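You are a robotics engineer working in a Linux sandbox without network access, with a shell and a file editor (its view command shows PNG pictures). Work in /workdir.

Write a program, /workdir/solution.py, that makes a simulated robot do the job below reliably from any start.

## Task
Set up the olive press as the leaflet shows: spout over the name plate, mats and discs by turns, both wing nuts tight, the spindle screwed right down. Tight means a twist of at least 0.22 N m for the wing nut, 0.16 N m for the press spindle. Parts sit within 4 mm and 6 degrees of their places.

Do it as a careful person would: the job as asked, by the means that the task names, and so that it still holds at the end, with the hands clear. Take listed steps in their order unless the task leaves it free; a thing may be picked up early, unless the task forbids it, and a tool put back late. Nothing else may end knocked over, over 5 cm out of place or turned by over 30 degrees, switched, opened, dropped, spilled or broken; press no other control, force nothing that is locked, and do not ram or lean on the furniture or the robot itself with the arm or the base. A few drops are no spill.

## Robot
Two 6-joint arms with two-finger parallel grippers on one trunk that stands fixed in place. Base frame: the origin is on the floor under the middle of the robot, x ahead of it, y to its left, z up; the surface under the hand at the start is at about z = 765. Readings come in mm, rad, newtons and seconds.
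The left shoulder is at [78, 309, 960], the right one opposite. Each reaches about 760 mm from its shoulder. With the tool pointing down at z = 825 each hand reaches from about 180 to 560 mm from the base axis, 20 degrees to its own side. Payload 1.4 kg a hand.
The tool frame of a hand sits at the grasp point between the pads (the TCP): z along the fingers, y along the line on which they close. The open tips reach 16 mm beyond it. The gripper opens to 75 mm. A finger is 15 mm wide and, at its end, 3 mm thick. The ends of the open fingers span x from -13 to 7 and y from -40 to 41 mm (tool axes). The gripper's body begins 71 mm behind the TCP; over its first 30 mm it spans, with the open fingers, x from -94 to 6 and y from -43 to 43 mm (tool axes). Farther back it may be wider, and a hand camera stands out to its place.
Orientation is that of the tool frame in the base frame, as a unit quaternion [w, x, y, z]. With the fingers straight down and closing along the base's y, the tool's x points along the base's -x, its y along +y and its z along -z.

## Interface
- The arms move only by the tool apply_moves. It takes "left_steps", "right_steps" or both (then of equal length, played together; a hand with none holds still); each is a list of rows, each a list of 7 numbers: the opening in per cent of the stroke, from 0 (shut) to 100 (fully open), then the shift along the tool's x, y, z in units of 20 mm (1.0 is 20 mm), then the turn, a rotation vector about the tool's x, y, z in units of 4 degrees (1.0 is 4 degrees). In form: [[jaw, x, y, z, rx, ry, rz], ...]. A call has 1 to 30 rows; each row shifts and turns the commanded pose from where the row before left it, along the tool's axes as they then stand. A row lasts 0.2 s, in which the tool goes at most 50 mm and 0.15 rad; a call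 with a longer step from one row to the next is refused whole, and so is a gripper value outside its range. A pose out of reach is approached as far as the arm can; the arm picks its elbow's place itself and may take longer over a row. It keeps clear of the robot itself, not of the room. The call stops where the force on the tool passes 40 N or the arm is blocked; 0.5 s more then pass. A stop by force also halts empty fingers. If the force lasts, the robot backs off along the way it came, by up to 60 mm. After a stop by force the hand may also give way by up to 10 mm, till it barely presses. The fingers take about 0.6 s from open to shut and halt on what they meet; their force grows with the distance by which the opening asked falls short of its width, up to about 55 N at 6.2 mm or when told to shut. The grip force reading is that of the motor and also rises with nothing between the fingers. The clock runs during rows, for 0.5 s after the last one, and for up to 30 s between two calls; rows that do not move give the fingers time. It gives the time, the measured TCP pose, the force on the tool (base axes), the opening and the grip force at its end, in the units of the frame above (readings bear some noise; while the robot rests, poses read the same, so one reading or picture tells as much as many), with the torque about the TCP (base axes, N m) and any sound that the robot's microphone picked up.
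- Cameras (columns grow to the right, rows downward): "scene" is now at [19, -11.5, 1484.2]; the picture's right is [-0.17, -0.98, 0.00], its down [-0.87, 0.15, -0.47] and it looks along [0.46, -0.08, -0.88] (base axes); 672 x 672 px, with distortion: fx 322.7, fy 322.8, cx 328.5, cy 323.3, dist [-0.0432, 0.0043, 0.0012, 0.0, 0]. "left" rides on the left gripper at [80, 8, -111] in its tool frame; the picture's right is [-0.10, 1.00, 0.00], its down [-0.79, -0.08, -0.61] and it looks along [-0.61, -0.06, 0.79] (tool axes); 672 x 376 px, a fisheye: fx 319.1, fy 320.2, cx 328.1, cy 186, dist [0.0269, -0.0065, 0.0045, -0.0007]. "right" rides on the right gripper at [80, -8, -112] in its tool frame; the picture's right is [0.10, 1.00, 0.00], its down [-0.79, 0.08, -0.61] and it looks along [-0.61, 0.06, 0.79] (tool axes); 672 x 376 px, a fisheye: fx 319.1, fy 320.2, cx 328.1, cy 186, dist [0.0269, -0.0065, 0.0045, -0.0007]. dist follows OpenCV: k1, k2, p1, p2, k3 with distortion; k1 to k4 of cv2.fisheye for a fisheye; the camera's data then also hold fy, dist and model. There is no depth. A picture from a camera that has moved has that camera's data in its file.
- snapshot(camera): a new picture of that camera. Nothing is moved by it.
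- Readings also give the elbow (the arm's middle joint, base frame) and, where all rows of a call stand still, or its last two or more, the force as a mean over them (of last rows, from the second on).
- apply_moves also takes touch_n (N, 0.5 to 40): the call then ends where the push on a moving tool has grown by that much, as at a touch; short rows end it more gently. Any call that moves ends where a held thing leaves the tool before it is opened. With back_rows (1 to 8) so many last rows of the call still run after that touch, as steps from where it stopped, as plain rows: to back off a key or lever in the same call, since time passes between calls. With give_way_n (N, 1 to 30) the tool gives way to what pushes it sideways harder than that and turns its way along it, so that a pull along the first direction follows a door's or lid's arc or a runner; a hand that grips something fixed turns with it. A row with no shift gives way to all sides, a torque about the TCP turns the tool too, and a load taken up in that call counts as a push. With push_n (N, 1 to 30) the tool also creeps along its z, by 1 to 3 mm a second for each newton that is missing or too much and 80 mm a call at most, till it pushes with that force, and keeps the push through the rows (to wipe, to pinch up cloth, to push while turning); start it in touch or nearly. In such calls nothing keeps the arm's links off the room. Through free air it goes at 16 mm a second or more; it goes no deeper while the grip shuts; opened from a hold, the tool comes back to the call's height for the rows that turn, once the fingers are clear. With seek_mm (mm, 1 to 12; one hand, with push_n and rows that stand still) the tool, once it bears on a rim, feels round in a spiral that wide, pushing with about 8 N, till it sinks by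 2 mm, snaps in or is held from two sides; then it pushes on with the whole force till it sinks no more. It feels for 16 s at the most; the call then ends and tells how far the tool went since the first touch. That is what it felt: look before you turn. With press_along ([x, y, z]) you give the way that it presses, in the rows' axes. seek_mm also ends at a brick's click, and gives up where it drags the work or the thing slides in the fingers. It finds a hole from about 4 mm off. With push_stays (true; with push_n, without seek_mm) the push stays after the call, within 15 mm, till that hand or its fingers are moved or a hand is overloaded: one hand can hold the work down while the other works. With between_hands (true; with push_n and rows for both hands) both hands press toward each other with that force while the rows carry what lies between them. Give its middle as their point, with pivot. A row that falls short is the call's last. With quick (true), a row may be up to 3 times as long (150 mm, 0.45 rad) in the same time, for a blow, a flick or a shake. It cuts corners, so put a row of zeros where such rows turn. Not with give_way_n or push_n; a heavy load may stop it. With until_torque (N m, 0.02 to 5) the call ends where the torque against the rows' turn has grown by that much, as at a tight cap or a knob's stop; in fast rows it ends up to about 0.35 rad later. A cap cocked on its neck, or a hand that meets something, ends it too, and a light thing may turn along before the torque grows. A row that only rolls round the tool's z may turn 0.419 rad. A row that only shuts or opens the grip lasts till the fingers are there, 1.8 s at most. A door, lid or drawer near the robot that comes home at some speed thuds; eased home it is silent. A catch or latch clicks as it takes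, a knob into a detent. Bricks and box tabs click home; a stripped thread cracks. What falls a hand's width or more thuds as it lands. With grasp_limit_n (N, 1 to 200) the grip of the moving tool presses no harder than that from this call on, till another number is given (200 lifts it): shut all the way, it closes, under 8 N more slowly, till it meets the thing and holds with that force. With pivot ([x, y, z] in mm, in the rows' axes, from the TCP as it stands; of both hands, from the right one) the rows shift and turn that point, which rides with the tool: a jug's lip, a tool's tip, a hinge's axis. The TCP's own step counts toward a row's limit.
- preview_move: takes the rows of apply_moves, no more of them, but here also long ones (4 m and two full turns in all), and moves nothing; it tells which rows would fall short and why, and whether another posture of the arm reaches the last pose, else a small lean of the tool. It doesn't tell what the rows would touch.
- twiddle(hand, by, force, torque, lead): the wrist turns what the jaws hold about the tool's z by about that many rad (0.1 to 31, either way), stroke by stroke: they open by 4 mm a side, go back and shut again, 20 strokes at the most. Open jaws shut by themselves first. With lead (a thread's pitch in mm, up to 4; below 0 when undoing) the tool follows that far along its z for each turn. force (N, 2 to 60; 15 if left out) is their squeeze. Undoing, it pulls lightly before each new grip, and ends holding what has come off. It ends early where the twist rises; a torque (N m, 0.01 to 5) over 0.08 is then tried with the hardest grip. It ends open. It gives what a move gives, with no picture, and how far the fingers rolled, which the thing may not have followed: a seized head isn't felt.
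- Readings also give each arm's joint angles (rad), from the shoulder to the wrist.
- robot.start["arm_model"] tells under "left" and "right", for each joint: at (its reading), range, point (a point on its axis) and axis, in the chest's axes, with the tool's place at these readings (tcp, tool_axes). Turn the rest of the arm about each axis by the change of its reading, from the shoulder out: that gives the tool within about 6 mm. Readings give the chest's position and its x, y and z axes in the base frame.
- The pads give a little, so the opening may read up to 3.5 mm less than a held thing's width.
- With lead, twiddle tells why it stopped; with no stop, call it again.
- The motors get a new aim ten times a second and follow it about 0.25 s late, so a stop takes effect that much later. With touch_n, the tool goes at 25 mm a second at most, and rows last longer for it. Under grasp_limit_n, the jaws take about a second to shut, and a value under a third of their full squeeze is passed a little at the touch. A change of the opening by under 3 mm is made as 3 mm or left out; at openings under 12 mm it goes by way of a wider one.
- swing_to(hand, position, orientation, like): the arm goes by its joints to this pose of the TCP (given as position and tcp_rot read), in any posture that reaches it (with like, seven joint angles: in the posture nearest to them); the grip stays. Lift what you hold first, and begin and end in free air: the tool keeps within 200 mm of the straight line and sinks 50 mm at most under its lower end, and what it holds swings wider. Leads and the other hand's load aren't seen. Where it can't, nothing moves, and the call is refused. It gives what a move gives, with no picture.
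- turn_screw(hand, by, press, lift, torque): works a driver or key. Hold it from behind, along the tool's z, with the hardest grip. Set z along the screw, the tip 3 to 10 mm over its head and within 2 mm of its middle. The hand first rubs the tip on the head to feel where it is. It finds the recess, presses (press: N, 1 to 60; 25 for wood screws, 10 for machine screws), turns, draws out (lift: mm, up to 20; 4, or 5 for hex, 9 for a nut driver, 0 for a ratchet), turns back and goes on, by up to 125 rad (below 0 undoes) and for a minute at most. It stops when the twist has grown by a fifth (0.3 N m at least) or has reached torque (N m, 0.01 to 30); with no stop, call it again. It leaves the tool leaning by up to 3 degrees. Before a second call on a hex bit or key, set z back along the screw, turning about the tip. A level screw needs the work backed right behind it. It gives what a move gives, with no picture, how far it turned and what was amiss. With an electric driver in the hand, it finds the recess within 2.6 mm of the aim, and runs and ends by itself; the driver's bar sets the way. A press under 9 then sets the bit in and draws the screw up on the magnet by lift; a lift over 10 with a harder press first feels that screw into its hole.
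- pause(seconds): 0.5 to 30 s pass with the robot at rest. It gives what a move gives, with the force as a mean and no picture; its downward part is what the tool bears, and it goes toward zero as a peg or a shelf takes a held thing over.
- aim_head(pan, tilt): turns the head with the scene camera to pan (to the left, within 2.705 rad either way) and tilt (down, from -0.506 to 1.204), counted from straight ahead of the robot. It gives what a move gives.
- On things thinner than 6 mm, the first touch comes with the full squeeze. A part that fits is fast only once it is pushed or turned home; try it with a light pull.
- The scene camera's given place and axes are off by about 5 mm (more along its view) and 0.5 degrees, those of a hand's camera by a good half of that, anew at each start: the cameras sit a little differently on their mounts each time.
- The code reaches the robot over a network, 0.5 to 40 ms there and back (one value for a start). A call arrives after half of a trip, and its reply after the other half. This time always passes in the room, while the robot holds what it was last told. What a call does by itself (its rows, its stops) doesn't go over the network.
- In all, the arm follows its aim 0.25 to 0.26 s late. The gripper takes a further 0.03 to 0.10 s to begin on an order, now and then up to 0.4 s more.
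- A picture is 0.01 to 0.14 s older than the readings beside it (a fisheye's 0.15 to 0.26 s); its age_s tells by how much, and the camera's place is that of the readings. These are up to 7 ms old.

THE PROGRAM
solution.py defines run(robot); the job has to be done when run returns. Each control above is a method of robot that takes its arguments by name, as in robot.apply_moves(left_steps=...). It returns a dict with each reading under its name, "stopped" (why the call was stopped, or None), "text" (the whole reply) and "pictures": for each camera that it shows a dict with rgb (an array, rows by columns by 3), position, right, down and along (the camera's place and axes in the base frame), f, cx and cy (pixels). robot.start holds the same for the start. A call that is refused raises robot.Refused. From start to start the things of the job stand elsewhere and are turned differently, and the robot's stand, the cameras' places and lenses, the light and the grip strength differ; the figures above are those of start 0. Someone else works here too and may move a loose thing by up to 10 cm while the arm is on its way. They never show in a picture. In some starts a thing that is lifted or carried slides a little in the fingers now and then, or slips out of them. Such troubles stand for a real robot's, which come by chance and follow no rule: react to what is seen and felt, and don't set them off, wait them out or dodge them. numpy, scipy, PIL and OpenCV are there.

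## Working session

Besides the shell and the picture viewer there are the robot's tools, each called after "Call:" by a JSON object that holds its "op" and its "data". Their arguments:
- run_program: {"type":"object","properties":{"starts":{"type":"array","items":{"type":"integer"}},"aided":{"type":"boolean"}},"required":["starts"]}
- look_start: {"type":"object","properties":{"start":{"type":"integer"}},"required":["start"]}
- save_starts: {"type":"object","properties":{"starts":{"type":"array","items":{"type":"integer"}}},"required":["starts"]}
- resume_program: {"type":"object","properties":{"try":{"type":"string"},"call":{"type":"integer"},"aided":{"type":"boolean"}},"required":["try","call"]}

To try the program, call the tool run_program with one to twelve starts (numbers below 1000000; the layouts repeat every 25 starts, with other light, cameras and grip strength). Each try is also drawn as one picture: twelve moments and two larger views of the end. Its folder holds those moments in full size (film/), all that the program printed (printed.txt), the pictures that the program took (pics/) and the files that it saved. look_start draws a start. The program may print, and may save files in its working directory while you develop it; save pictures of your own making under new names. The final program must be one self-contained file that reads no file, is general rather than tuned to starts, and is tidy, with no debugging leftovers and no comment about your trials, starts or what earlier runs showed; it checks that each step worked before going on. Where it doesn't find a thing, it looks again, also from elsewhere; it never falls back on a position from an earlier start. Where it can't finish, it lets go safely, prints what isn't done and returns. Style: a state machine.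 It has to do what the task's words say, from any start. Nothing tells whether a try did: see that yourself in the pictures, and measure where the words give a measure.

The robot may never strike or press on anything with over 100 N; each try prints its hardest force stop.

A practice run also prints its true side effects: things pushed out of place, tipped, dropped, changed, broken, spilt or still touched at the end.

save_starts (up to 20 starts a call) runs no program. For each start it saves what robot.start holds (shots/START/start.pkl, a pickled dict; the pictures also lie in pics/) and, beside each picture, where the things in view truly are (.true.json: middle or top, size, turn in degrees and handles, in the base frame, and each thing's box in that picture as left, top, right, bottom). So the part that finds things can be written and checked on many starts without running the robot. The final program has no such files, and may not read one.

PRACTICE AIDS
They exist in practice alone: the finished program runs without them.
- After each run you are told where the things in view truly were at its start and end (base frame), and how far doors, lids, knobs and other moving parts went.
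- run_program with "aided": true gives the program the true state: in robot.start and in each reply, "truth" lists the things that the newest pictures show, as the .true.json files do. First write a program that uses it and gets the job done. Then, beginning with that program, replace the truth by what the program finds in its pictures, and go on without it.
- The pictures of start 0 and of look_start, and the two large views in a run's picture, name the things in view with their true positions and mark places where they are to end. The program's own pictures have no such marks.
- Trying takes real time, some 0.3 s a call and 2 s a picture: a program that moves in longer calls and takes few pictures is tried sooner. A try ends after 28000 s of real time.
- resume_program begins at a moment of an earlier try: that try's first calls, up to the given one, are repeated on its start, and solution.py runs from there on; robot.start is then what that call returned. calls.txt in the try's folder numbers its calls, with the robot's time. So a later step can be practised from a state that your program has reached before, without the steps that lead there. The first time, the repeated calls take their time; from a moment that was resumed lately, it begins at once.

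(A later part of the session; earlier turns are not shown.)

```bash
cd /workdir; python3 -c "
import pickle
for s in range(25):
    st=pickle.load(open(f'shots/{s}/start.pkl','rb'))
    p=st['pictures']
    print(s,st['left_position'],st['right_position'],st['head pan, tilt'],p['scene']['position'],p['scene']['f'],p['left']['f'],p['left']['cx'],p['left']['cy'],p['right']['f'],p['right']['dist'])
"; python3 -c "
import cv2,scipy,numpy,PIL; print(cv2.__version__,scipy.__version__,numpy.__version__,PIL.__version__)"; python3 -c "import matplotlib" ; python3 -c "import torch"; python3 -c "import numba"; which gcc g++ cc; free -g; df -h /workdir
```

```text
0 [278.2, 438.9, 996.1] [297.5, -150.3, 997.3] [-0.175, 1.08] [  19.   -11.5 1484.2] 322.7 319.1 328.1 186.0 319.1 [ 0.0269 -0.0065  0.0045 -0.0007]
1 [258.8, 88.0, 997.6] [301.2, -140.5, 1001.1] [-0.072, 1.014] [  24.4   -5.2 1488.8] 290.0 319.1 328.1 186.0 319.1 [ 0.0269 -0.0065  0.0045 -0.0007]
2 [276.5, 443.2, 1018.0] [295.5, -156.4, 998.1] [-0.061, 1.019] [  24.1   -4.4 1488.3] 301.4 319.1 328.1 186.0 319.1 [ 0.0269 -0.0065  0.0045 -0.0007]
3 [267.2, 61.8, 998.1] [241.9, -488.6, 997.0] [-0.161, 1.077] [  19.5  -10.6 1484.5] 346.0 319.1 328.1 186.0 319.1 [ 0.0269 -0.0065  0.0045 -0.0007]
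4 [265.4, 55.4, 999.1] [306.9, -138.6, 999.9] [-0.08, 1.009] [  24.7   -5.7 1489.1] 334.5 319.1 328.1 186.0 319.1 [ 0.0269 -0.0065  0.0045 -0.0007]
5 [314.2, 115.7, 998.0] [258.0, -466.4, 995.7] [-0.117, 1.124] [  16.5   -7.4 1481.4] 343.0 319.1 328.1 186.0 319.1 [ 0.0269 -0.0065  0.0045 -0.0007]
6 [309.2, 124.7, 998.0] [330.8, -215.8, 997.6] [-0.145, 1.033] [  22.6   -9.9 1487.4] 321.7 319.1 328.1 186.0 319.1 [ 0.0269 -0.0065  0.0045 -0.0007]
7 [277.9, 438.4, 995.9] [298.9, -153.7, 997.3] [-0.211, 1.11] [  16.5  -13.4 1482.3] 294.2 319.1 328.1 186.0 319.1 [ 0.0269 -0.0065  0.0045 -0.0007]
8 [280.4, 441.0, 996.5] [302.3, -142.2, 1022.2] [0.007, 1.035] [2.3300e+01 5.0000e-01 1.4873e+03] 312.8 319.1 328.1 186.0 319.1 [ 0.0269 -0.0065  0.0045 -0.0007]
9 [276.0, 438.1, 995.1] [293.3, -157.5, 997.5] [-0.154, 1.002] [  24.6  -10.9 1489.7] 316.2 319.1 328.1 186.0 319.1 [ 0.0269 -0.0065  0.0045 -0.0007]
10 [281.5, 438.7, 1021.8] [302.7, -139.7, 997.1] [-0.099, 0.976] [  26.7   -7.2 1491.5] 342.6 319.1 328.1 186.0 319.1 [ 0.0269 -0.0065  0.0045 -0.0007]
11 [278.1, 438.6, 996.2] [297.0, -155.0, 997.3] [-0.209, 1.096] [  17.6  -13.5 1483.2] 354.6 319.1 328.1 186.0 319.1 [ 0.0269 -0.0065  0.0045 -0.0007]
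12 [259.8, 84.0, 998.6] [243.0, -482.9, 1029.4] [-0.159, 1.147] [  14.5   -9.7 1480. ] 339.2 319.1 328.1 186.0 319.1 [ 0.0269 -0.0065  0.0045 -0.0007]
13 [272.3, 443.7, 993.7] [284.7, -174.4, 997.7] [-0.143, 0.901] [  30.9  -11.1 1497.2] 338.8 319.1 328.1 186.0 319.1 [ 0.0269 -0.0065  0.0045 -0.0007]
14 [276.1, 442.3, 995.3] [296.2, -152.7, 997.7] [-0.058, 1.082] [  19.9   -3.8 1484.1] 358.5 319.1 328.1 186.0 319.1 [ 0.0269 -0.0065  0.0045 -0.0007]
15 [281.3, 437.7, 996.0] [306.5, -138.9, 999.8] [0.033, 1.093] [  19.2    2.1 1483.4] 293.7 319.1 328.1 186.0 319.1 [ 0.0269 -0.0065  0.0045 -0.0007]
16 [266.6, 460.9, 997.0] [260.3, -470.8, 996.6] [-0.03, 1.112] [  17.8   -1.9 1482.2] 353.8 319.1 328.1 186.0 319.1 [ 0.0269 -0.0065  0.0045 -0.0007]
17 [279.2, 443.2, 997.1] [302.8, -136.8, 997.1] [-0.162, 0.997] [  24.8  -11.5 1490. ] 316.1 319.1 328.1 186.0 319.1 [ 0.0269 -0.0065  0.0045 -0.0007]
18 [266.6, 72.2, 999.1] [291.3, -163.4, 998.0] [-0.225, 1.031] [  21.7  -15.6 1487.5] 306.3 319.1 328.1 186.0 319.1 [ 0.0269 -0.0065  0.0045 -0.0007]
19 [260.3, 79.7, 998.1] [324.5, -224.4, 997.8] [-0.147, 1.038] [  22.2  -10.1 1487. ] 327.6 319.1 328.1 186.0 319.1 [ 0.0269 -0.0065  0.0045 -0.0007]
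20 [278.5, 443.1, 995.7] [242.3, -480.9, 1032.1] [-0.002, 0.909] [ 3.1200e+01 -1.0000e-01  1.4965e+03] 294.2 319.1 328.1 186.0 319.1 [ 0.0269 -0.0065  0.0045 -0.0007]
21 [262.9, 80.4, 997.8] [295.8, -153.8, 1020.1] [-0.143, 1.028] [  23.   -10.  1487.7] 348.6 319.1 328.1 186.0 319.1 [ 0.0269 -0.0065  0.0045 -0.0007]
22 [278.6, 443.1, 996.9] [293.6, -158.1, 997.9] [0.005, 0.927] [3.0200e+01 3.0000e-01 1.4951e+03] 310.7 319.1 328.1 186.0 319.1 [ 0.0269 -0.0065  0.0045 -0.0007]
23 [276.7, 442.4, 997.2] [247.4, -482.9, 996.8] [-0.185, 0.93] [  28.6  -14.  1494.9] 308.1 319.1 328.1 186.0 319.1 [ 0.0269 -0.0065  0.0045 -0.0007]
24 [277.3, 439.4, 995.6] [292.3, -154.4, 997.6] [-0.129, 0.979] [  26.3   -9.4 1491.3] 376.2 319.1 328.1 186.0 319.1 [ 0.0269 -0.0065  0.0045 -0.0007]
4.12.0 1.16.1 2.3.5 12.3.0
               total        used        free      shared  buff/cache   available
Mem:               3           0           3           0           0           3
Swap:              0           0           0
Filesystem      Size  Used Avail Use% Mounted on
/dev/vda        252G  1.5G   80G   2% /Traceback (most recent call last):
  File "<string>", line 1, in <module>
    import matplotlib
ModuleNotFoundError: No module named 'matplotlib'
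Traceback (most recent call last):
  File "<string>", line 1, in <module>
    import torch
ModuleNotFoundError: No module named 'torch'
Traceback (most recent call last):
  File "<string>", line 1, in <module>
    import numba
ModuleNotFoundError: No module named 'numba'
which: no gcc in (/usr/local/sbin:/usr/local/bin:/usr/sbin:/usr/bin:/sbin:/bin)
which: no g++ in (/usr/local/sbin:/usr/local/bin:/usr/sbin:/usr/bin:/sbin:/bin)
which: no cc in (/usr/local/sbin:/usr/local/bin:/usr/sbin:/usr/bin:/sbin:/bin)
```

View /workdir/runs/003_start16/pics/000_scene.png

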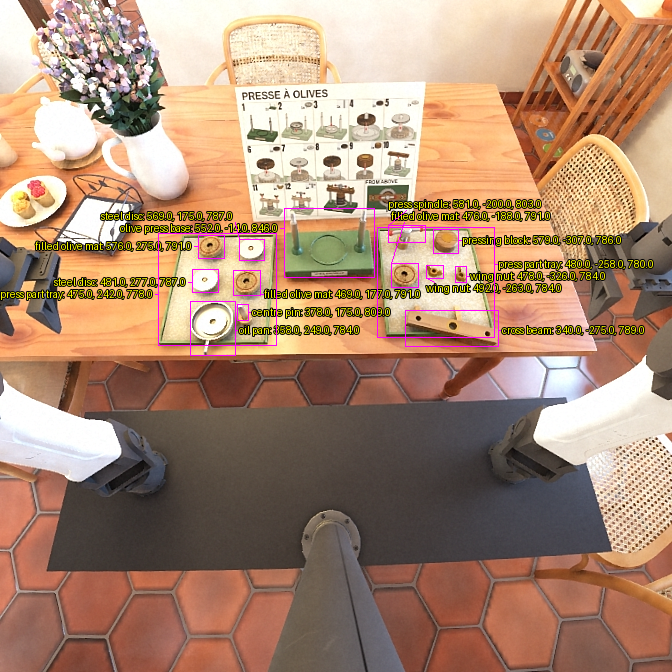

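```bash
cd /workdir; cat > tools/kin0.py <<'E'
import numpy as np, pickle
from scipy.spatial.transform import Rotation as Rot
def fk(m,q):
    T=np.eye(4); pts=[];axs=[]
    for i in range(7):
        a=np.array(m['axis'][i]);p=np.array(m['point'][i])
        pts.append(T[:3,:3]@p+T[:3,3]);axs.append(T[:3,:3]@a)
        if not a.any(): continue
        R=Rot.from_rotvec(a/np.linalg.norm(a)*(q[i]-m['at'][i])).as_matrix()
        S=np.eye(4);S[:3,:3]=R;S[:3,3]=p-R@p
        T=T@S
    M=np.eye(4);M[:3,:3]=np.array(m['tool_axes']).T;M[:3,3]=m['tcp']
    return T@M,np.array(pts),np.array(axs)
if __name__=='__main__':
  np.set_printoptions(precision=3,suppress=True)
  for s in (0,5):
    st=pickle.load(open(f'shots/{s}/start.pkl','rb'))
    for h in ('left','right'):
        m=st['arm_model'][h]
        T,P,A=fk(m,[0,0,0,np.pi/2,np.pi/2,np.pi/2,0])
        print(h);print(np.c_[P,A]);print(T)
E
python3 tools/kin0.py
```

```text
left
[[ 60.    300.    -40.9     0.      0.     -1.   ]
 [ 80.037 299.966  -0.     -0.      1.      0.   ]
 [ 80.037 299.966  -0.      0.      0.      0.   ]
 [ 80.012 299.93  264.011  -0.      1.      0.   ]
 [324.993 300.02  323.996  -0.      1.      0.   ]
 [364.526 299.952 250.005   1.      0.     -0.   ]
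 [325.051 300.009 214.687   0.     -0.      1.   ]]
[[ -1.     -0.     -0.    280.989]
 [ -0.      1.      0.    300.018]
 [  0.      0.     -1.     83.722]
 [  0.      0.      0.      1.   ]]
right
[[  60.    -300.     -40.9      0.       0.       1.   ]
 [  80.041 -299.954    0.       0.       1.       0.   ]
 [  80.041 -299.954    0.       0.       0.       0.   ]
 [  80.003 -299.917  263.948    0.       1.       0.   ]
 [ 324.975 -300.013  323.935    0.       1.      -0.   ]
 [ 364.541 -300.005  250.003   -1.       0.       0.   ]
 [ 325.064 -300.003  214.633   -0.       0.      -1.   ]]
[[  -1.       0.      -0.     281.03 ]
 [   0.       1.       0.    -300.017]
 [   0.       0.      -1.      83.642]
 [   0.       0.       0.       1.   ]]
left
[[ 60.    300.    -40.9     0.      0.     -1.   ]
 [ 80.034 299.946   0.     -0.      1.      0.   ]
 [ 80.034 299.946   0.      0.      0.      0.   ]
 [ 80.013 299.978 264.025  -0.      1.      0.   ]
 [325.033 299.926 323.971  -0.      1.     -0.   ]
 [364.484 300.02  249.97    1.      0.      0.   ]
 [325.043 300.009 214.669  -0.      0.      1.   ]]
[[ -1.      0.      0.    280.998]
 [  0.      1.     -0.    300.023]
 [ -0.     -0.     -1.     83.75 ]
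 [  0.      0.      0.      1.   ]]
right
[[  60.    -300.     -40.9      0.       0.       1.   ]
 [  80.025 -300.017    0.       0.       1.       0.   ]
 [  80.025 -300.017    0.       0.       0.       0.   ]
 [  80.049 -299.957  264.026    0.       1.       0.   ]
 [ 324.991 -299.964  324.05     0.       1.       0.   ]
 [ 364.504 -299.966  250.042   -1.       0.      -0.   ]
 [ 324.998 -300.058  214.731    0.       0.      -1.   ]]
[[  -1.      -0.       0.     281.075]
 [   0.       1.       0.    -300.032]
 [  -0.       0.      -1.      83.742]
 [   0.       0.       0.       1.   ]]
```

```bash
cd /workdir; mkdir -p src; cat > src/10_geom.py <<'E'
import numpy as np
import cv2
from scipy.spatial.transform import Rotation

UP = np.array([0.0, 0.0, 1.0])
DOWN_POSE = np.diag([-1.0, 1.0, -1.0])


def unit(v):
    v = np.asarray(v, float)
    return v / (np.linalg.norm(v, axis=-1, keepdims=True) + 1e-12)


def rot(vec):
    return Rotation.from_rotvec(np.asarray(vec, float)).as_matrix()


def rotvec(R):
    return Rotation.from_matrix(R).as_rotvec()


def rot_z(a):
    return rot([0.0, 0.0, a])


def pose(R=None, p=(0.0, 0.0, 0.0)):
    T = np.eye(4)
    if R is not None:
        T[:3, :3] = R
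    T[:3, 3] = p
    return T


def inv(T):
    return pose(T[:3, :3].T, -T[:3, :3].T @ T[:3, 3])


def apply(T, pts):
    return np.asarray(pts, float) @ T[:3, :3].T + T[:3, 3]


def wrap(a, period=2 * np.pi):
    return (a + period / 2) % period - period / 2


UPPER, FORE, FORE_RISE, WRIST_LINK = 264.0, 252.24, np.arctan2(60.0, 245.0), 74.0
WRIST_IN_TOOL = np.array([-44.0, 0.0, -166.3])
LIMITS = np.array([[-2.58, 2.58], [-1.535, 2.059], [0.035, 3.054], [-1.535, 1.535], [-1.535, 1.535], [-2.059, 2.059]])


def shoulder(hand):
    return np.array([60.0, 300.0 if hand == "left" else -300.0, 960.0])


def joints_for(hand, T):
    """Joint angles (yaw, shoulder, elbow, pitch, sway, roll) and the spare reach in mm."""
    R = T[:3, :3]
    w = apply(T, WRIST_IN_TOOL) - shoulder(hand)
    yaw = np.arctan2(w[1], w[0])
    L = rot_z(-yaw) @ R
    z = L[:, 2]
    lean = np.arctan2(z[0], -z[2])
    sway = np.arcsin(np.clip(z[1], -1, 1))
    M = (rot([0, -lean, 0]) @ rot([sway, 0, 0])).T @ L @ DOWN_POSE
    roll = np.arctan2(M[1, 0], M[0, 0])
    r = np.hypot(w[0], w[1]) - 20.0 - WRIST_LINK * np.sin(lean)
    h = w[2] + WRIST_LINK * np.cos(lean)
    d = np.hypot(r, h)
    spare = UPPER + FORE - d
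    d = min(d, UPPER + FORE - 1e-6)
    rise = np.arctan2(h, r)
    a = np.arccos(np.clip((UPPER ** 2 + d * d - FORE ** 2) / (2 * UPPER * d), -1, 1))
    b = np.arccos(np.clip((FORE ** 2 + d * d - UPPER ** 2) / (2 * FORE * d), -1, 1))
    q2 = np.pi / 2 - rise - a
    q3 = FORE_RISE - (rise - b) - q2 + np.pi / 2
    q4 = np.pi - lean - q2 - q3
    return np.array([yaw, q2, q3, q4, sway, roll]), spare
E
cat > tmp/reach.py <<'E'
import sys; sys.path.insert(0,'tools')
exec(open('src/10_geom.py').read())
from kin0 import fk
import pickle
np.set_printoptions(precision=3,suppress=True,linewidth=150)
st=pickle.load(open('shots/0/start.pkl','rb'))
for h in ('left','right'):
    q=[0.3,0.5,0,1.2,0.9,1.9,0.7]
    T,_,_=fk(st['arm_model'][h],q);T[2,3]+=960
    print(joints_for(h,T))
def ok(h,T,m=0.03):
    q,s=joints_for(h,T)
    return s>3 and np.all(q>LIMITS[:,0]+m) and np.all(q<LIMITS[:,1]-m)
for z in (790,830,870,900,930,950,980):
    for roll in (0,45,90,110):
        row=[]
        for tilt in (0,5,10,15,20,30,45):
            best=0
            for r in range(200,800,2):
                R=rot([0,-np.radians(tilt),0])@rot_z(np.radians(roll))@DOWN_POSE
                if ok('right',pose(R,[60+r,-300,z])): best=r
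            row.append(best)
        print('z',z,'roll',roll,row)
E
python3 tmp/reach.py
```

```text
(array([-0.3  ,  0.5  ,  1.2  ,  0.9  ,  0.329,  0.7  ]), np.float64(58.239467505774314))
(array([ 0.3  ,  0.5  ,  1.2  ,  0.9  , -0.329, -0.7  ]), np.float64(58.26323535031287))
z 790 roll 0 [484, 504, 526, 546, 568, 610, 670]
z 790 roll 45 [496, 516, 538, 558, 580, 622, 678]
z 790 roll 90 [526, 546, 568, 588, 610, 650, 700]
z 790 roll 110 [540, 562, 584, 604, 624, 662, 712]
z 830 roll 0 [476, 496, 518, 540, 560, 604, 666]
z 830 roll 45 [488, 508, 530, 552, 574, 616, 676]
z 830 roll 90 [518, 540, 560, 582, 604, 644, 698]
z 830 roll 110 [534, 556, 576, 598, 618, 658, 710]
z 870 roll 0 [464, 486, 506, 528, 550, 594, 658]
z 870 roll 45 [476, 498, 520, 540, 562, 606, 670]
z 870 roll 90 [508, 530, 550, 572, 594, 636, 694]
z 870 roll 110 [522, 544, 566, 588, 610, 652, 706]
z 900 roll 0 [450, 476, 496, 518, 540, 586, 652]
z 900 roll 45 [462, 488, 508, 530, 552, 598, 662]
z 900 roll 90 [492, 518, 540, 562, 584, 628, 688]
z 900 roll 110 [506, 534, 556, 578, 602, 644, 702]
z 930 roll 0 [428, 458, 484, 506, 528, 574, 642]
z 930 roll 45 [440, 470, 496, 518, 540, 586, 654]
z 930 roll 90 [470, 502, 528, 550, 574, 618, 680]
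z 930 roll 110 [486, 518, 544, 568, 590, 634, 694]
z 950 roll 0 [410, 444, 474, 496, 518, 564, 634]
z 950 roll 45 [422, 456, 486, 508, 532, 578, 646]
z 950 roll 90 [452, 488, 520, 542, 564, 610, 674]
z 950 roll 110 [468, 504, 536, 558, 582, 628, 688]
z 980 roll 0 [374, 414, 450, 480, 502, 550, 622]
z 980 roll 45 [386, 428, 462, 492, 516, 562, 634]
z 980 roll 90 [416, 460, 498, 526, 550, 596, 664]
z 980 roll 110 [432, 476, 514, 544, 566, 614, 678]
```

```bash
cd /workdir; cat > tmp/ex_common.py <<'E'
import pickle, os, time
np.set_printoptions(precision=2,suppress=True,linewidth=170)
def read_pose(r,h):
    w,x,y,z=r[h+'_tcp_rot']
    return pose(Rotation.from_quat([x,y,z,w]).as_matrix(),r[h+'_position'])
class X:
    def __init__(s,robot):
        s.r=robot; s.last=robot.start; s.cmd={h:read_pose(robot.start,h) for h in('left','right')}; s.jaw={'left':100,'right':100}; s.log=[]
    def rows(s,h,A,B,step=40,turn=0.13):
        D=inv(A)@B; rv=rotvec(D[:3,:3])
        n=int(max(1,np.ceil(np.linalg.norm(D[:3,3])/step),np.ceil(np.linalg.norm(rv)/turn)))
        rows=[];P=np.eye(4)
        for i in range(1,n+1):
            Q=pose(rot(rv*i/n),D[:3,3]*i/n); d=inv(P)@Q; P=Q
            rows.append([s.jaw[h]]+list(d[:3,3]/20)+list(np.degrees(rotvec(d[:3,:3]))/4))
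        return [[float(v) for v in r] for r in rows]
    def go(s,h,T,frm='cmd',step=40,**kw):
        A=s.cmd[h] if frm=='cmd' else read_pose(s.last,h)
        t=time.time()
        r=s.r.apply_moves(**{h+'_steps':s.rows(h,A,T,step)},**kw)
        s.last=r; s.cmd[h]=T; M=read_pose(r,h)
        print(h,'to',T[:3,3],'err',M[:3,3]-T[:3,3],np.degrees(rotvec(M[:3,:3]@T[:3,:3].T)),'F',r[h+'_wrist_force'],r['stopped'],'clk',r['clock'],list(r['pictures']),'%.1fs'%(time.time()-t))
        return r
    def snap(s,c,tag):
        t=time.time()
        r=s.r.snapshot(camera=c)
        d={k:v for k,v in r.items() if k!='pictures'}; d['pic']=dict(r['pictures'][c]); d['tag']=tag; d['cam']=c; d['last']={k:v for k,v in s.last.items() if k!='pictures'}
        s.log.append(d); print('snap',len(s.log)-1,tag,'%.1fs'%(time.time()-t))
        return r
    def save(s): pickle.dump(s.log,open('log.pkl','wb'))
def tool(p,tilt=0,az=0,roll=0):
    return pose(rot_z(np.radians(az))@rot([0,-np.radians(tilt),0])@rot_z(np.radians(roll))@DOWN_POSE,p)
E
cat src/10_geom.py tmp/ex_common.py > solution.py; cat >> solution.py <<'E'
def run(robot):
    print(os.getcwd(), [a for a in dir(robot) if not a.startswith('_')])
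    x=X(robot)
    r=x.go('right',tool([330,-300,900]))
    print(r['text']); print(r.keys())
    for i in range(3): x.go('right',tool([330,-300,900]))
    r=x.snap('right','beam'); print(r['text'],r.keys()); print(r.get('truth'))
    x.go('right',tool([400,-340,850])); x.snap('right','nuts')
    x.go('right',tool([430,-240,850])); x.snap('right','mat')
    x.go('right',tool([540,-280,860],15)); x.snap('right','spindle')
    x.go('right',tool([480,-300,830],30)); x.snap('right','spindle2')
    x.go('right',tool([400,-200,960],20,20))
    x.go('right',tool([500,-65,960],25,25)); x.snap('right','base')
    x.go('right',tool([600,-65,960],40,0)); x.snap('right','leaf')
    x.go('right',tool([620,-65,1060],50,0)); x.snap('right','leaf2')
    x.go('right',tool([640,-160,1060],50,0)); x.snap('right','leaf3')
    x.go('right',tool([600,-160,960],40,0)); x.snap('right','leaf4')
    x.go('right',tool([400,-65,960],30,0))
    x.go('right',tool([440,-60,860],40,0)); x.snap('right','base_front')
    x.go('right',tool([380,-100,960],10,0))
    x.go('right',tool([260,-470,990]))
    x.go('left',tool([345,230,880])); x.snap('left','pan')
    x.go('left',tool([345,230,830])); x.snap('left','pan2')
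    x.go('left',tool([345,230,880]));
    x.go('left',tool([360,130,880])); x.snap('left','pin')
    x.go('left',tool([450,190,850])); x.snap('left','mats')
    x.go('left',tool([450,190,830],30)); x.snap('left','mats2')
    x.go('left',tool([400,190,1000],30))
    x.go('left',tool([630,50,1060],50,0)); x.snap('left','leaf5')
    x.go('left',tool([600,50,980],45,0)); x.snap('left','leaf6')
    x.go('left',tool([400,190,1000],30))
    x.go('left',tool([270,450,990]))
    x.snap('scene','scene')
    x.save()
E
```

```text
(no output)
```

Call:
{"op": "run_program", "data": {"starts": [0], "aided": true}}

```text
start 0: the program ran to its end; ended at 40 s after 48 calls; force stops 0; side effects: none; picture: runs/004_start0/film.png
truly, at the start (base frame, mm): olive press base middle [511.0, -60.0, 846.0], turned -90.0 degrees; oil pan middle [345.0, 235.0, 783.0], turned -18.0 degrees; centre pin middle [346.0, 129.0, 809.0], turned -88.0 degrees; steel disc middle [536.0, 140.0, 787.0], turned -88.0 degrees; filled olive mat middle [436.0, 136.0, 791.0], turned -88.0 degrees; steel disc middle [443.0, 237.0, 787.0], turned -88.0 degrees; filled olive mat middle [538.0, 240.0, 791.0], turned -88.0 degrees; filled olive mat middle [426.0, -238.0, 791.0], turned -91.0 degrees; cross beam middle [330.0, -306.0, 791.0], turned -91.0 degrees; pressing block middle [529.0, -357.0, 786.0], turned -91.0 degrees; wing nut middle [415.0, -316.0, 784.0], turned -21.0 degrees; wing nut middle [392.0, -364.0, 784.0], turned 168.0 degrees; press spindle middle [571.0, -277.0, 786.0], turned -128.0 degrees; press part tray middle [430.0, -308.0, 780.0], turned -91.0 degrees; press part tray middle [439.0, 202.0, 778.0], turned -88.0 degrees; wire napkin holder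 middle [630.0, 545.0, 811.0], turned 166.0 degrees
truly, at the end (base frame, mm): olive press base middle [511.0, -60.0, 846.0], turned -90.0 degrees; oil pan middle [345.0, 235.0, 783.0], turned -18.0 degrees; centre pin middle [346.0, 129.0, 809.0], turned -88.0 degrees; steel disc middle [536.0, 140.0, 787.0], turned -88.0 degrees; filled olive mat middle [436.0, 136.0, 791.0], turned -88.0 degrees; steel disc middle [443.0, 237.0, 787.0], turned -88.0 degrees; filled olive mat middle [538.0, 240.0, 791.0], turned -88.0 degrees; filled olive mat middle [426.0, -238.0, 791.0], turned -91.0 degrees; cross beam middle [330.0, -306.0, 791.0], turned -91.0 degrees; pressing block middle [529.0, -357.0, 786.0], turned -91.0 degrees; wing nut middle [415.0, -316.0, 784.0], turned -21.0 degrees; wing nut middle [392.0, -364.0, 784.0], turned 168.0 degrees; press spindle middle [571.0, -277.0, 786.0], turned -128.0 degrees; press part tray middle [430.0, -308.0, 780.0], turned -91.0 degrees; press part tray middle [439.0, 202.0, 778.0], turned -88.0 degrees
.17] F [0.5, -0.3, -1.7] None clk 9.9 [] 0.8s
right to [500. -65. 960.] err [-1.9  1.4  2.1] [ 0.04 -0.19  0.07] F [-8.3, -4.8, -2.4] None clk 11.7 [] 0.9s
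snap 5 base 1.3s
right to [600. -65. 960.] err [-2.   2.   3.1] [-0.05 -0.24  0.47] F [4.9, 2.8, 2.2] None clk 13.0 [] 0.7s
snap 6 leaf 0.9s
right to [ 620.  -65. 1060.] err [-10.1   1.5 -48.9] [0.32 4.72 0.4 ] F [-2.1, -1.6, -0.3] None clk 14.0 [] 0.5s
snap 7 leaf2 0.8s
right to [ 640. -160. 1060.] err [-11.3  -1.7 -56.6] [-0.16  5.23 -0.2 ] F [8.1, 2.6, 3.0] None clk 15.2 [] 0.6s
snap 8 leaf3 0.8s
right to [ 600. -160.  960.] err [-19.7  -4.5 -54.7] [-0.43  5.31 -0.16] F [-3.9, -0.9, -1.4] None clk 16.3 [] 0.6s
snap 9 leaf4 0.8s
right to [400. -65. 960.] err [-18.   -0.8 -34.6] [0.24 5.04 0.42] F [0.6, 0.4, -0.1] None clk 18.1 [] 0.9s
right to [440. -60. 860.] err [-26.5  -0.8 -31.5] [ 0.48  4.83 -0.31] F [0.0, 0.5, 3.2] None clk 19.2 [] 0.9s
snap 10 base_front 0.9s
right to [ 380. -100.  960.] err [-20.2  -1.3 -30.7] [0.11 4.5  0.01] F [-5.3, -3.1, -2.0] None clk 20.9 [] 0.9s
right to [ 260. -470.  990.] err [-14.1  -0.2 -22.3] [-0.11  4.24 -0.11] F [-4.3, 3.1, -2.9] None clk 23.4 [] 1.4s
left to [345. 230. 880.] err [0.  1.2 0.2] [ 0.11  0.23 -0.34] F [-0.3, 0.4, 0.6] None clk 25.3 [] 1.4s
snap 11 pan 1.1s
left to [345. 230. 830.] err [0.3 0.6 3.1] [ 0.11 -0.11 -0.34] F [-0.2, 0.9, 1.6] None clk 26.3 [] 0.5s
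snap 12 pan2 1.0s
left to [345. 230. 880.] err [-1.1  0.5 -1.1] [ 0.23  0.11 -0.23] F [-0.6, 0.1, -1.1] None clk 27.3 [] 0.5s
left to [360. 130. 880.] err [ 1.3 -3.2 -0.3] [-0.34 -0.34 -0.34] F [-3.2, 2.1, 0.6] None clk 28.4 [] 0.6s
snap 13 pin 0.9s
left to [450. 190. 850.] err [-2.2 -2.   0.6] [ 0.   -0.34 -0.11] F [-6.5, 0.7, -0.5] None clk 29.6 [] 0.8s
snap 14 mats 0.9s
left to [450. 190. 830.] err [-0.4 -0.6 -0.8] [-0.44  0.34 -0.12] F [2.9, -1.1, 0.0] None clk 31.1 [] 0.8s
snap 15 mats2 0.9s
left to [ 400.  190. 1000.] err [-2.7 -0.7 -1.9] [-0.02  0.2  -0.36] F [-0.5, 1.9, -3.1] None clk 32.7 [] 0.8s
left to [ 630.   50. 1060.] err [-33.3  22.6  -1.9] [-0.82  1.84  0.12] F [2.1, -1.0, 1.0] None clk 34.6 [] 1.0s
snap 16 leaf5 1.2s
left to [600.  50. 980.] err [-39.7  24.3 -19.5] [0.93 3.67 0.14] F [4.6, -1.6, 0.7] None clk 35.8 [] 0.6s
snap 17 leaf6 0.9s
left to [ 400.  190. 1000.] err [-33.3  19.7   3.9] [0.02 1.98 0.36] F [2.2, -1.4, 1.0] None clk 37.8 [] 1.0s
left to [270. 450. 990.] err [-36.3  20.4   5.3] [-0.23  2.41 -0.11] F [-2.2, -2.3, -2.5] None clk 39.9 [] 1.1s
snap 18 scene 1.4s
```

```bash
cd /workdir; ls -R runs/004_start0 | head -90 | tr '\n' ' '; head -c 3500 runs/004_start0/printed.txt; head -5 runs/004_start0/calls.txt
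```

```text
runs/004_start0: calls.txt film film.png log.pkl pics printed.txt solution.py  runs/004_start0/film: 00_0s.png 01_6s.png 02_12s.png 03_12s.png 04_18s.png 05_23s.png 06_28s.png 07_35s.png 08_40s.png 09_40s.png 10_40s.png 11_40s.png  runs/004_start0/pics: 000_left.json 000_left.png 000_right.json 000_right.png 000_scene.json 000_scene.png 005_right.json 005_right.png 007_right.json 007_right.png 010_right.json 010_right.png 012_right.json 012_right.png 014_right.json 014_right.png 018_right.json 018_right.png 020_right.json 020_right.png 022_right.json 022_right.png 024_right.json 024_right.png 026_right.json 026_right.png 030_right.json 030_right.png 035_left.json 035_left.png 037_left.json 037_left.png 040_left.json 040_left.png 043_left.json 043_left.png 045_left.json 045_left.png 049_left.json 049_left.png 051_left.json 051_left.png 055_scene.json 055_scene.png /workdir/runs/004_start0 ['Refused', 'start']
right to [ 330. -300.  900.] err [2.2 2.4 2. ] [ 0.   -0.34 -0.23] F [1.7, 0.5, 1.5] None clk 1.6 [] 0.8s
clock: 1.6
left_position: [278.0, 438.9, 996.1]
left_tcp_rot: [-0.001, -0.002, 1.0, 0.009]
left_wrist_force: [-0.4, 1.0, -0.7]
left_ft_torque: [0.04, 0.0, 0.0]
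left_opening: 75.0
left_gripper_force: 0.1
left_joint angles: [-0.478, 0.087, 0.0, 1.67, 1.377, 1.588, -0.475]
left_elbow: [98.1, 320.0, 1222.9]
right_position: [332.2, -297.6, 902.0]
right_tcp_rot: [0.003, 0.002, 1.0, 0.0]
right_wrist_force: [1.7, 0.5, 1.5]
right_ft_torque: [-0.05, 0.08, -0.07]
right_opening: 75.0
right_gripper_force: 0.1
right_joint angles: [0.007, 0.206, 0.0, 1.909, 1.019, 1.571, 0.012]
right_elbow: [133.9, -299.1, 1218.0]
right joints allow a turn about the tool's z of: [2.094, -2.094]
chest position: [-0.1, 0.1, 960.0]
chest axes: [[1.0, 0.0, 0.0], [0.0, 1.0, 0.0], [0.0, 0.0, 1.0]]
head pan, tilt: [-0.175, 1.08]
dict_keys(['stopped', 'text', 'clock', 'left_position', 'left_tcp_rot', 'left_wrist_force', 'left_ft_torque', 'left_opening', 'left_gripper_force', 'left_joint angles', 'left_elbow', 'right_position', 'right_tcp_rot', 'right_wrist_force', 'right_ft_torque', 'right_opening', 'right_gripper_force', 'right_joint angles', 'right_elbow', "right joints allow a turn about the tool's z of", 'chest position', 'chest axes', 'head pan, tilt', 'truth', 'pictures'])
right to [ 330. -300.  900.] err [2.1 2.7 2.1] [-0.11 -0.34 -0.23] F [0.0, -0.7, 0.6] None clk 2.3 [] 0.4s
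right to [ 330. -300.  900.] err [2.1 2.7 2.1] [-0.11 -0.34 -0.23] F [0.0, 0.1, 0.8] None clk 3.0 [] 0.4s
right to [ 330. -300.  900.] err [2.1 2.7 2.1] [-0.11 -0.34 -0.23] F [0.1, -0.5, 0.7] None clk 3.7 [] 0.4s
snap 0 beam 0.9s
taken dict_keys(['stopped', 'text', 'taken', 'truth', 'pictures'])
[{'name': 'olive press base', 'centre': [511.0, -60.0, 846.0], 'size': [210.0, 120.0, 162.0], 'yaw': -90.0, 'tilt': 0, 'foot_top_z': [765.0, 927.0]}, {'name': 'oil pan', 'centre': [345.0, 235.0, 783.0], 'size': [94.0, 124.0, 21.0], 'yaw': -18.0, 'tilt': 0, 'foot_top_z': [773.0, 794.0]}, {'name': 'centre pin', 'centre': [346.0, 129.0, 809.0], 'size': [12.0, 12.0, 72.0], 'yaw': -88.0, 'tilt': 0, 'foot_top_z': [773.0, 845.0]}, {'name': 'steel disc', 'centre': [536.0, 140.0, 787.0], 'size': [60.0, 57.0, 5.0], 'yaw': -88.0, 'tilt': 0, 'foot_top_z': [785.0, 790.0]}, {'name': 'filled olive mat', 'centre': [436.0, 136.0, 791.0], 'size': [60.0, 57.0, 13.0], 'yaw': -88.0, 'tilt': 0, 'foot_top_z': [785.0, 798.0]}, {'name': 'steel disc', 'centre': [443.0, 237.0, 787.0], 'size': [60.0, 57.0, 5.0], 'yaw': -88.0, 'tilt': 0, 'foot_top_z': [785.0, 790.0]}, {'name': 'filled olive mat', 'centre': [538.0, 240.0, 791.0], 'size': [60.0, 57.0, 13.0], 'yaw': -88.0, 'tilt': 0, 'foot_top_z': [785.0, 798.0]}, {'name': 'filled olive mat', 'centre': [426.0, -238.0, 791.0], 'size': [60.0, 57.0, 13.0], 'yaw': -91.0, 'tilt': 0, 'foot_top_z': [785.0, 798.0]}, {'name': 'cross beam', 'centre': [330.0, -306.0, 791.0], 'size': [194.0, 32.0, 20.0], 'yaw': -91.0, 'tilt': 0, 'foot_top_z': [781.0, 801.0]}, {'name': 'pressing block', 'centre': [529.0, -357.0, 786.0], 'size': [56.0, 56.0, 26.0], 'yaw': -91.0, 'tilt': 0, 'foot_top_z': [773.0, 799.0]}, {'name': 'wing nut', 'centre': [415.0, -316.0, 784.0], 'size': [41.0, 21.0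, 22.0], 'yaw': -21.0, 'tilt': 0, 'foot_top_z': [773.0, 795.0]}, {'name': 'wing nut', 'centre': [392.0, -364.0, 784.0], 'size': [41.0, 21.0, 22.0], 'yaw': 168.0, 'tilt': 0, 'foot1 1.6 s apply_moves
2 2.3 s apply_moves
3 3.0 s apply_moves
4 3.7 s apply_moves
5 3.8 s snapshot
```

View /workdir/runs/004_start0/film.png

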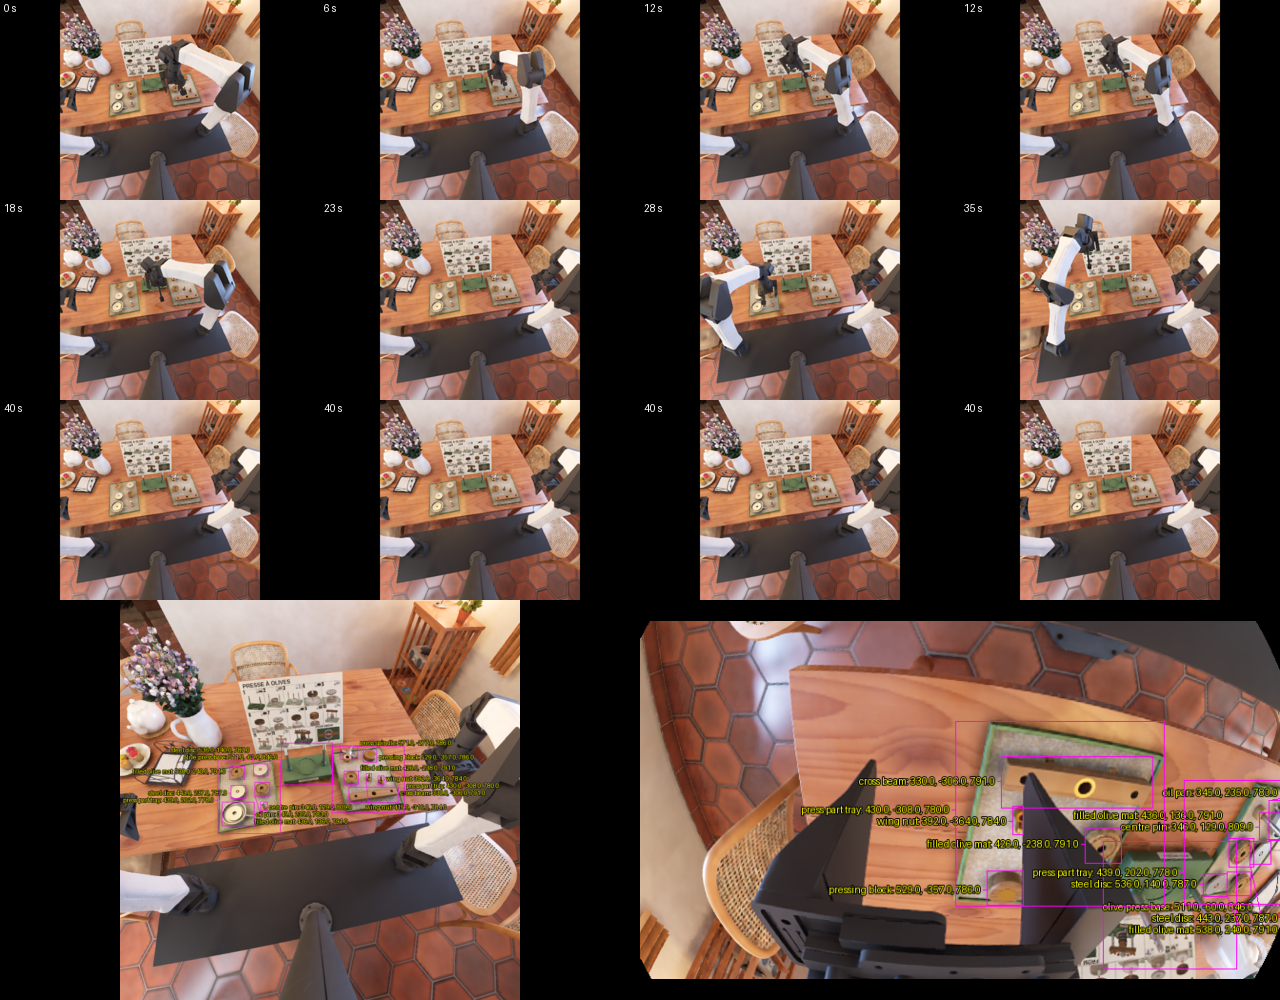

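```bash
cd /workdir; cat > tools/mont.py <<'E'
import sys,glob
from PIL import Image, ImageDraw
def mont(files,out,cols=2,scale=1.0,crop=None,rot=True):
    ims=[]
    for f in files:
        im=Image.open(f).convert('RGB') if isinstance(f,str) else Image.fromarray(f)
        if crop: im=im.crop(crop)
        if rot and not (isinstance(f,str) and 'scene' in f): im=im.rotate(180)
        im=im.resize((int(im.width*scale),int(im.height*scale)),Image.LANCZOS)
        if isinstance(f,str): ImageDraw.Draw(im).text((3,3),f.split('/')[-1][:-4],fill=(255,255,0))
        ims.append(im)
    w=max(i.width for i in ims);h=max(i.height for i in ims)
    W=Image.new('RGB',(w*min(cols,len(ims)),h*((len(ims)+cols-1)//cols)))
    for i,im in enumerate(ims): W.paste(im,((i%cols)*w,(i//cols)*h))
    W.save(out)
if __name__=='__main__':
    run=glob.glob(f'/workdir/runs/{int(sys.argv[1]):03d}_*')[0]
    files=[glob.glob(f'{run}/pics/{int(n):03d}_*.png')[0] for n in sys.argv[2].split(',')]
    mont(files,'/workdir/tmp/m.png',int(sys.argv[3]),float(sys.argv[4]),tuple(map(int,sys.argv[5].split(','))) if len(sys.argv)>5 else None)
E
python3 tools/mont.py 4 20,22,26,49 2 1.45; cp tmp/m.png tmp/m1.png; python3 tools/mont.py 4 5,7,10,12,14,18 2 1.45; cp tmp/m.png tmp/m2.png;  python3 tools/mont.py 4 30,35,37,40,43,45 2 1.45
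```

```text
(no output)
```

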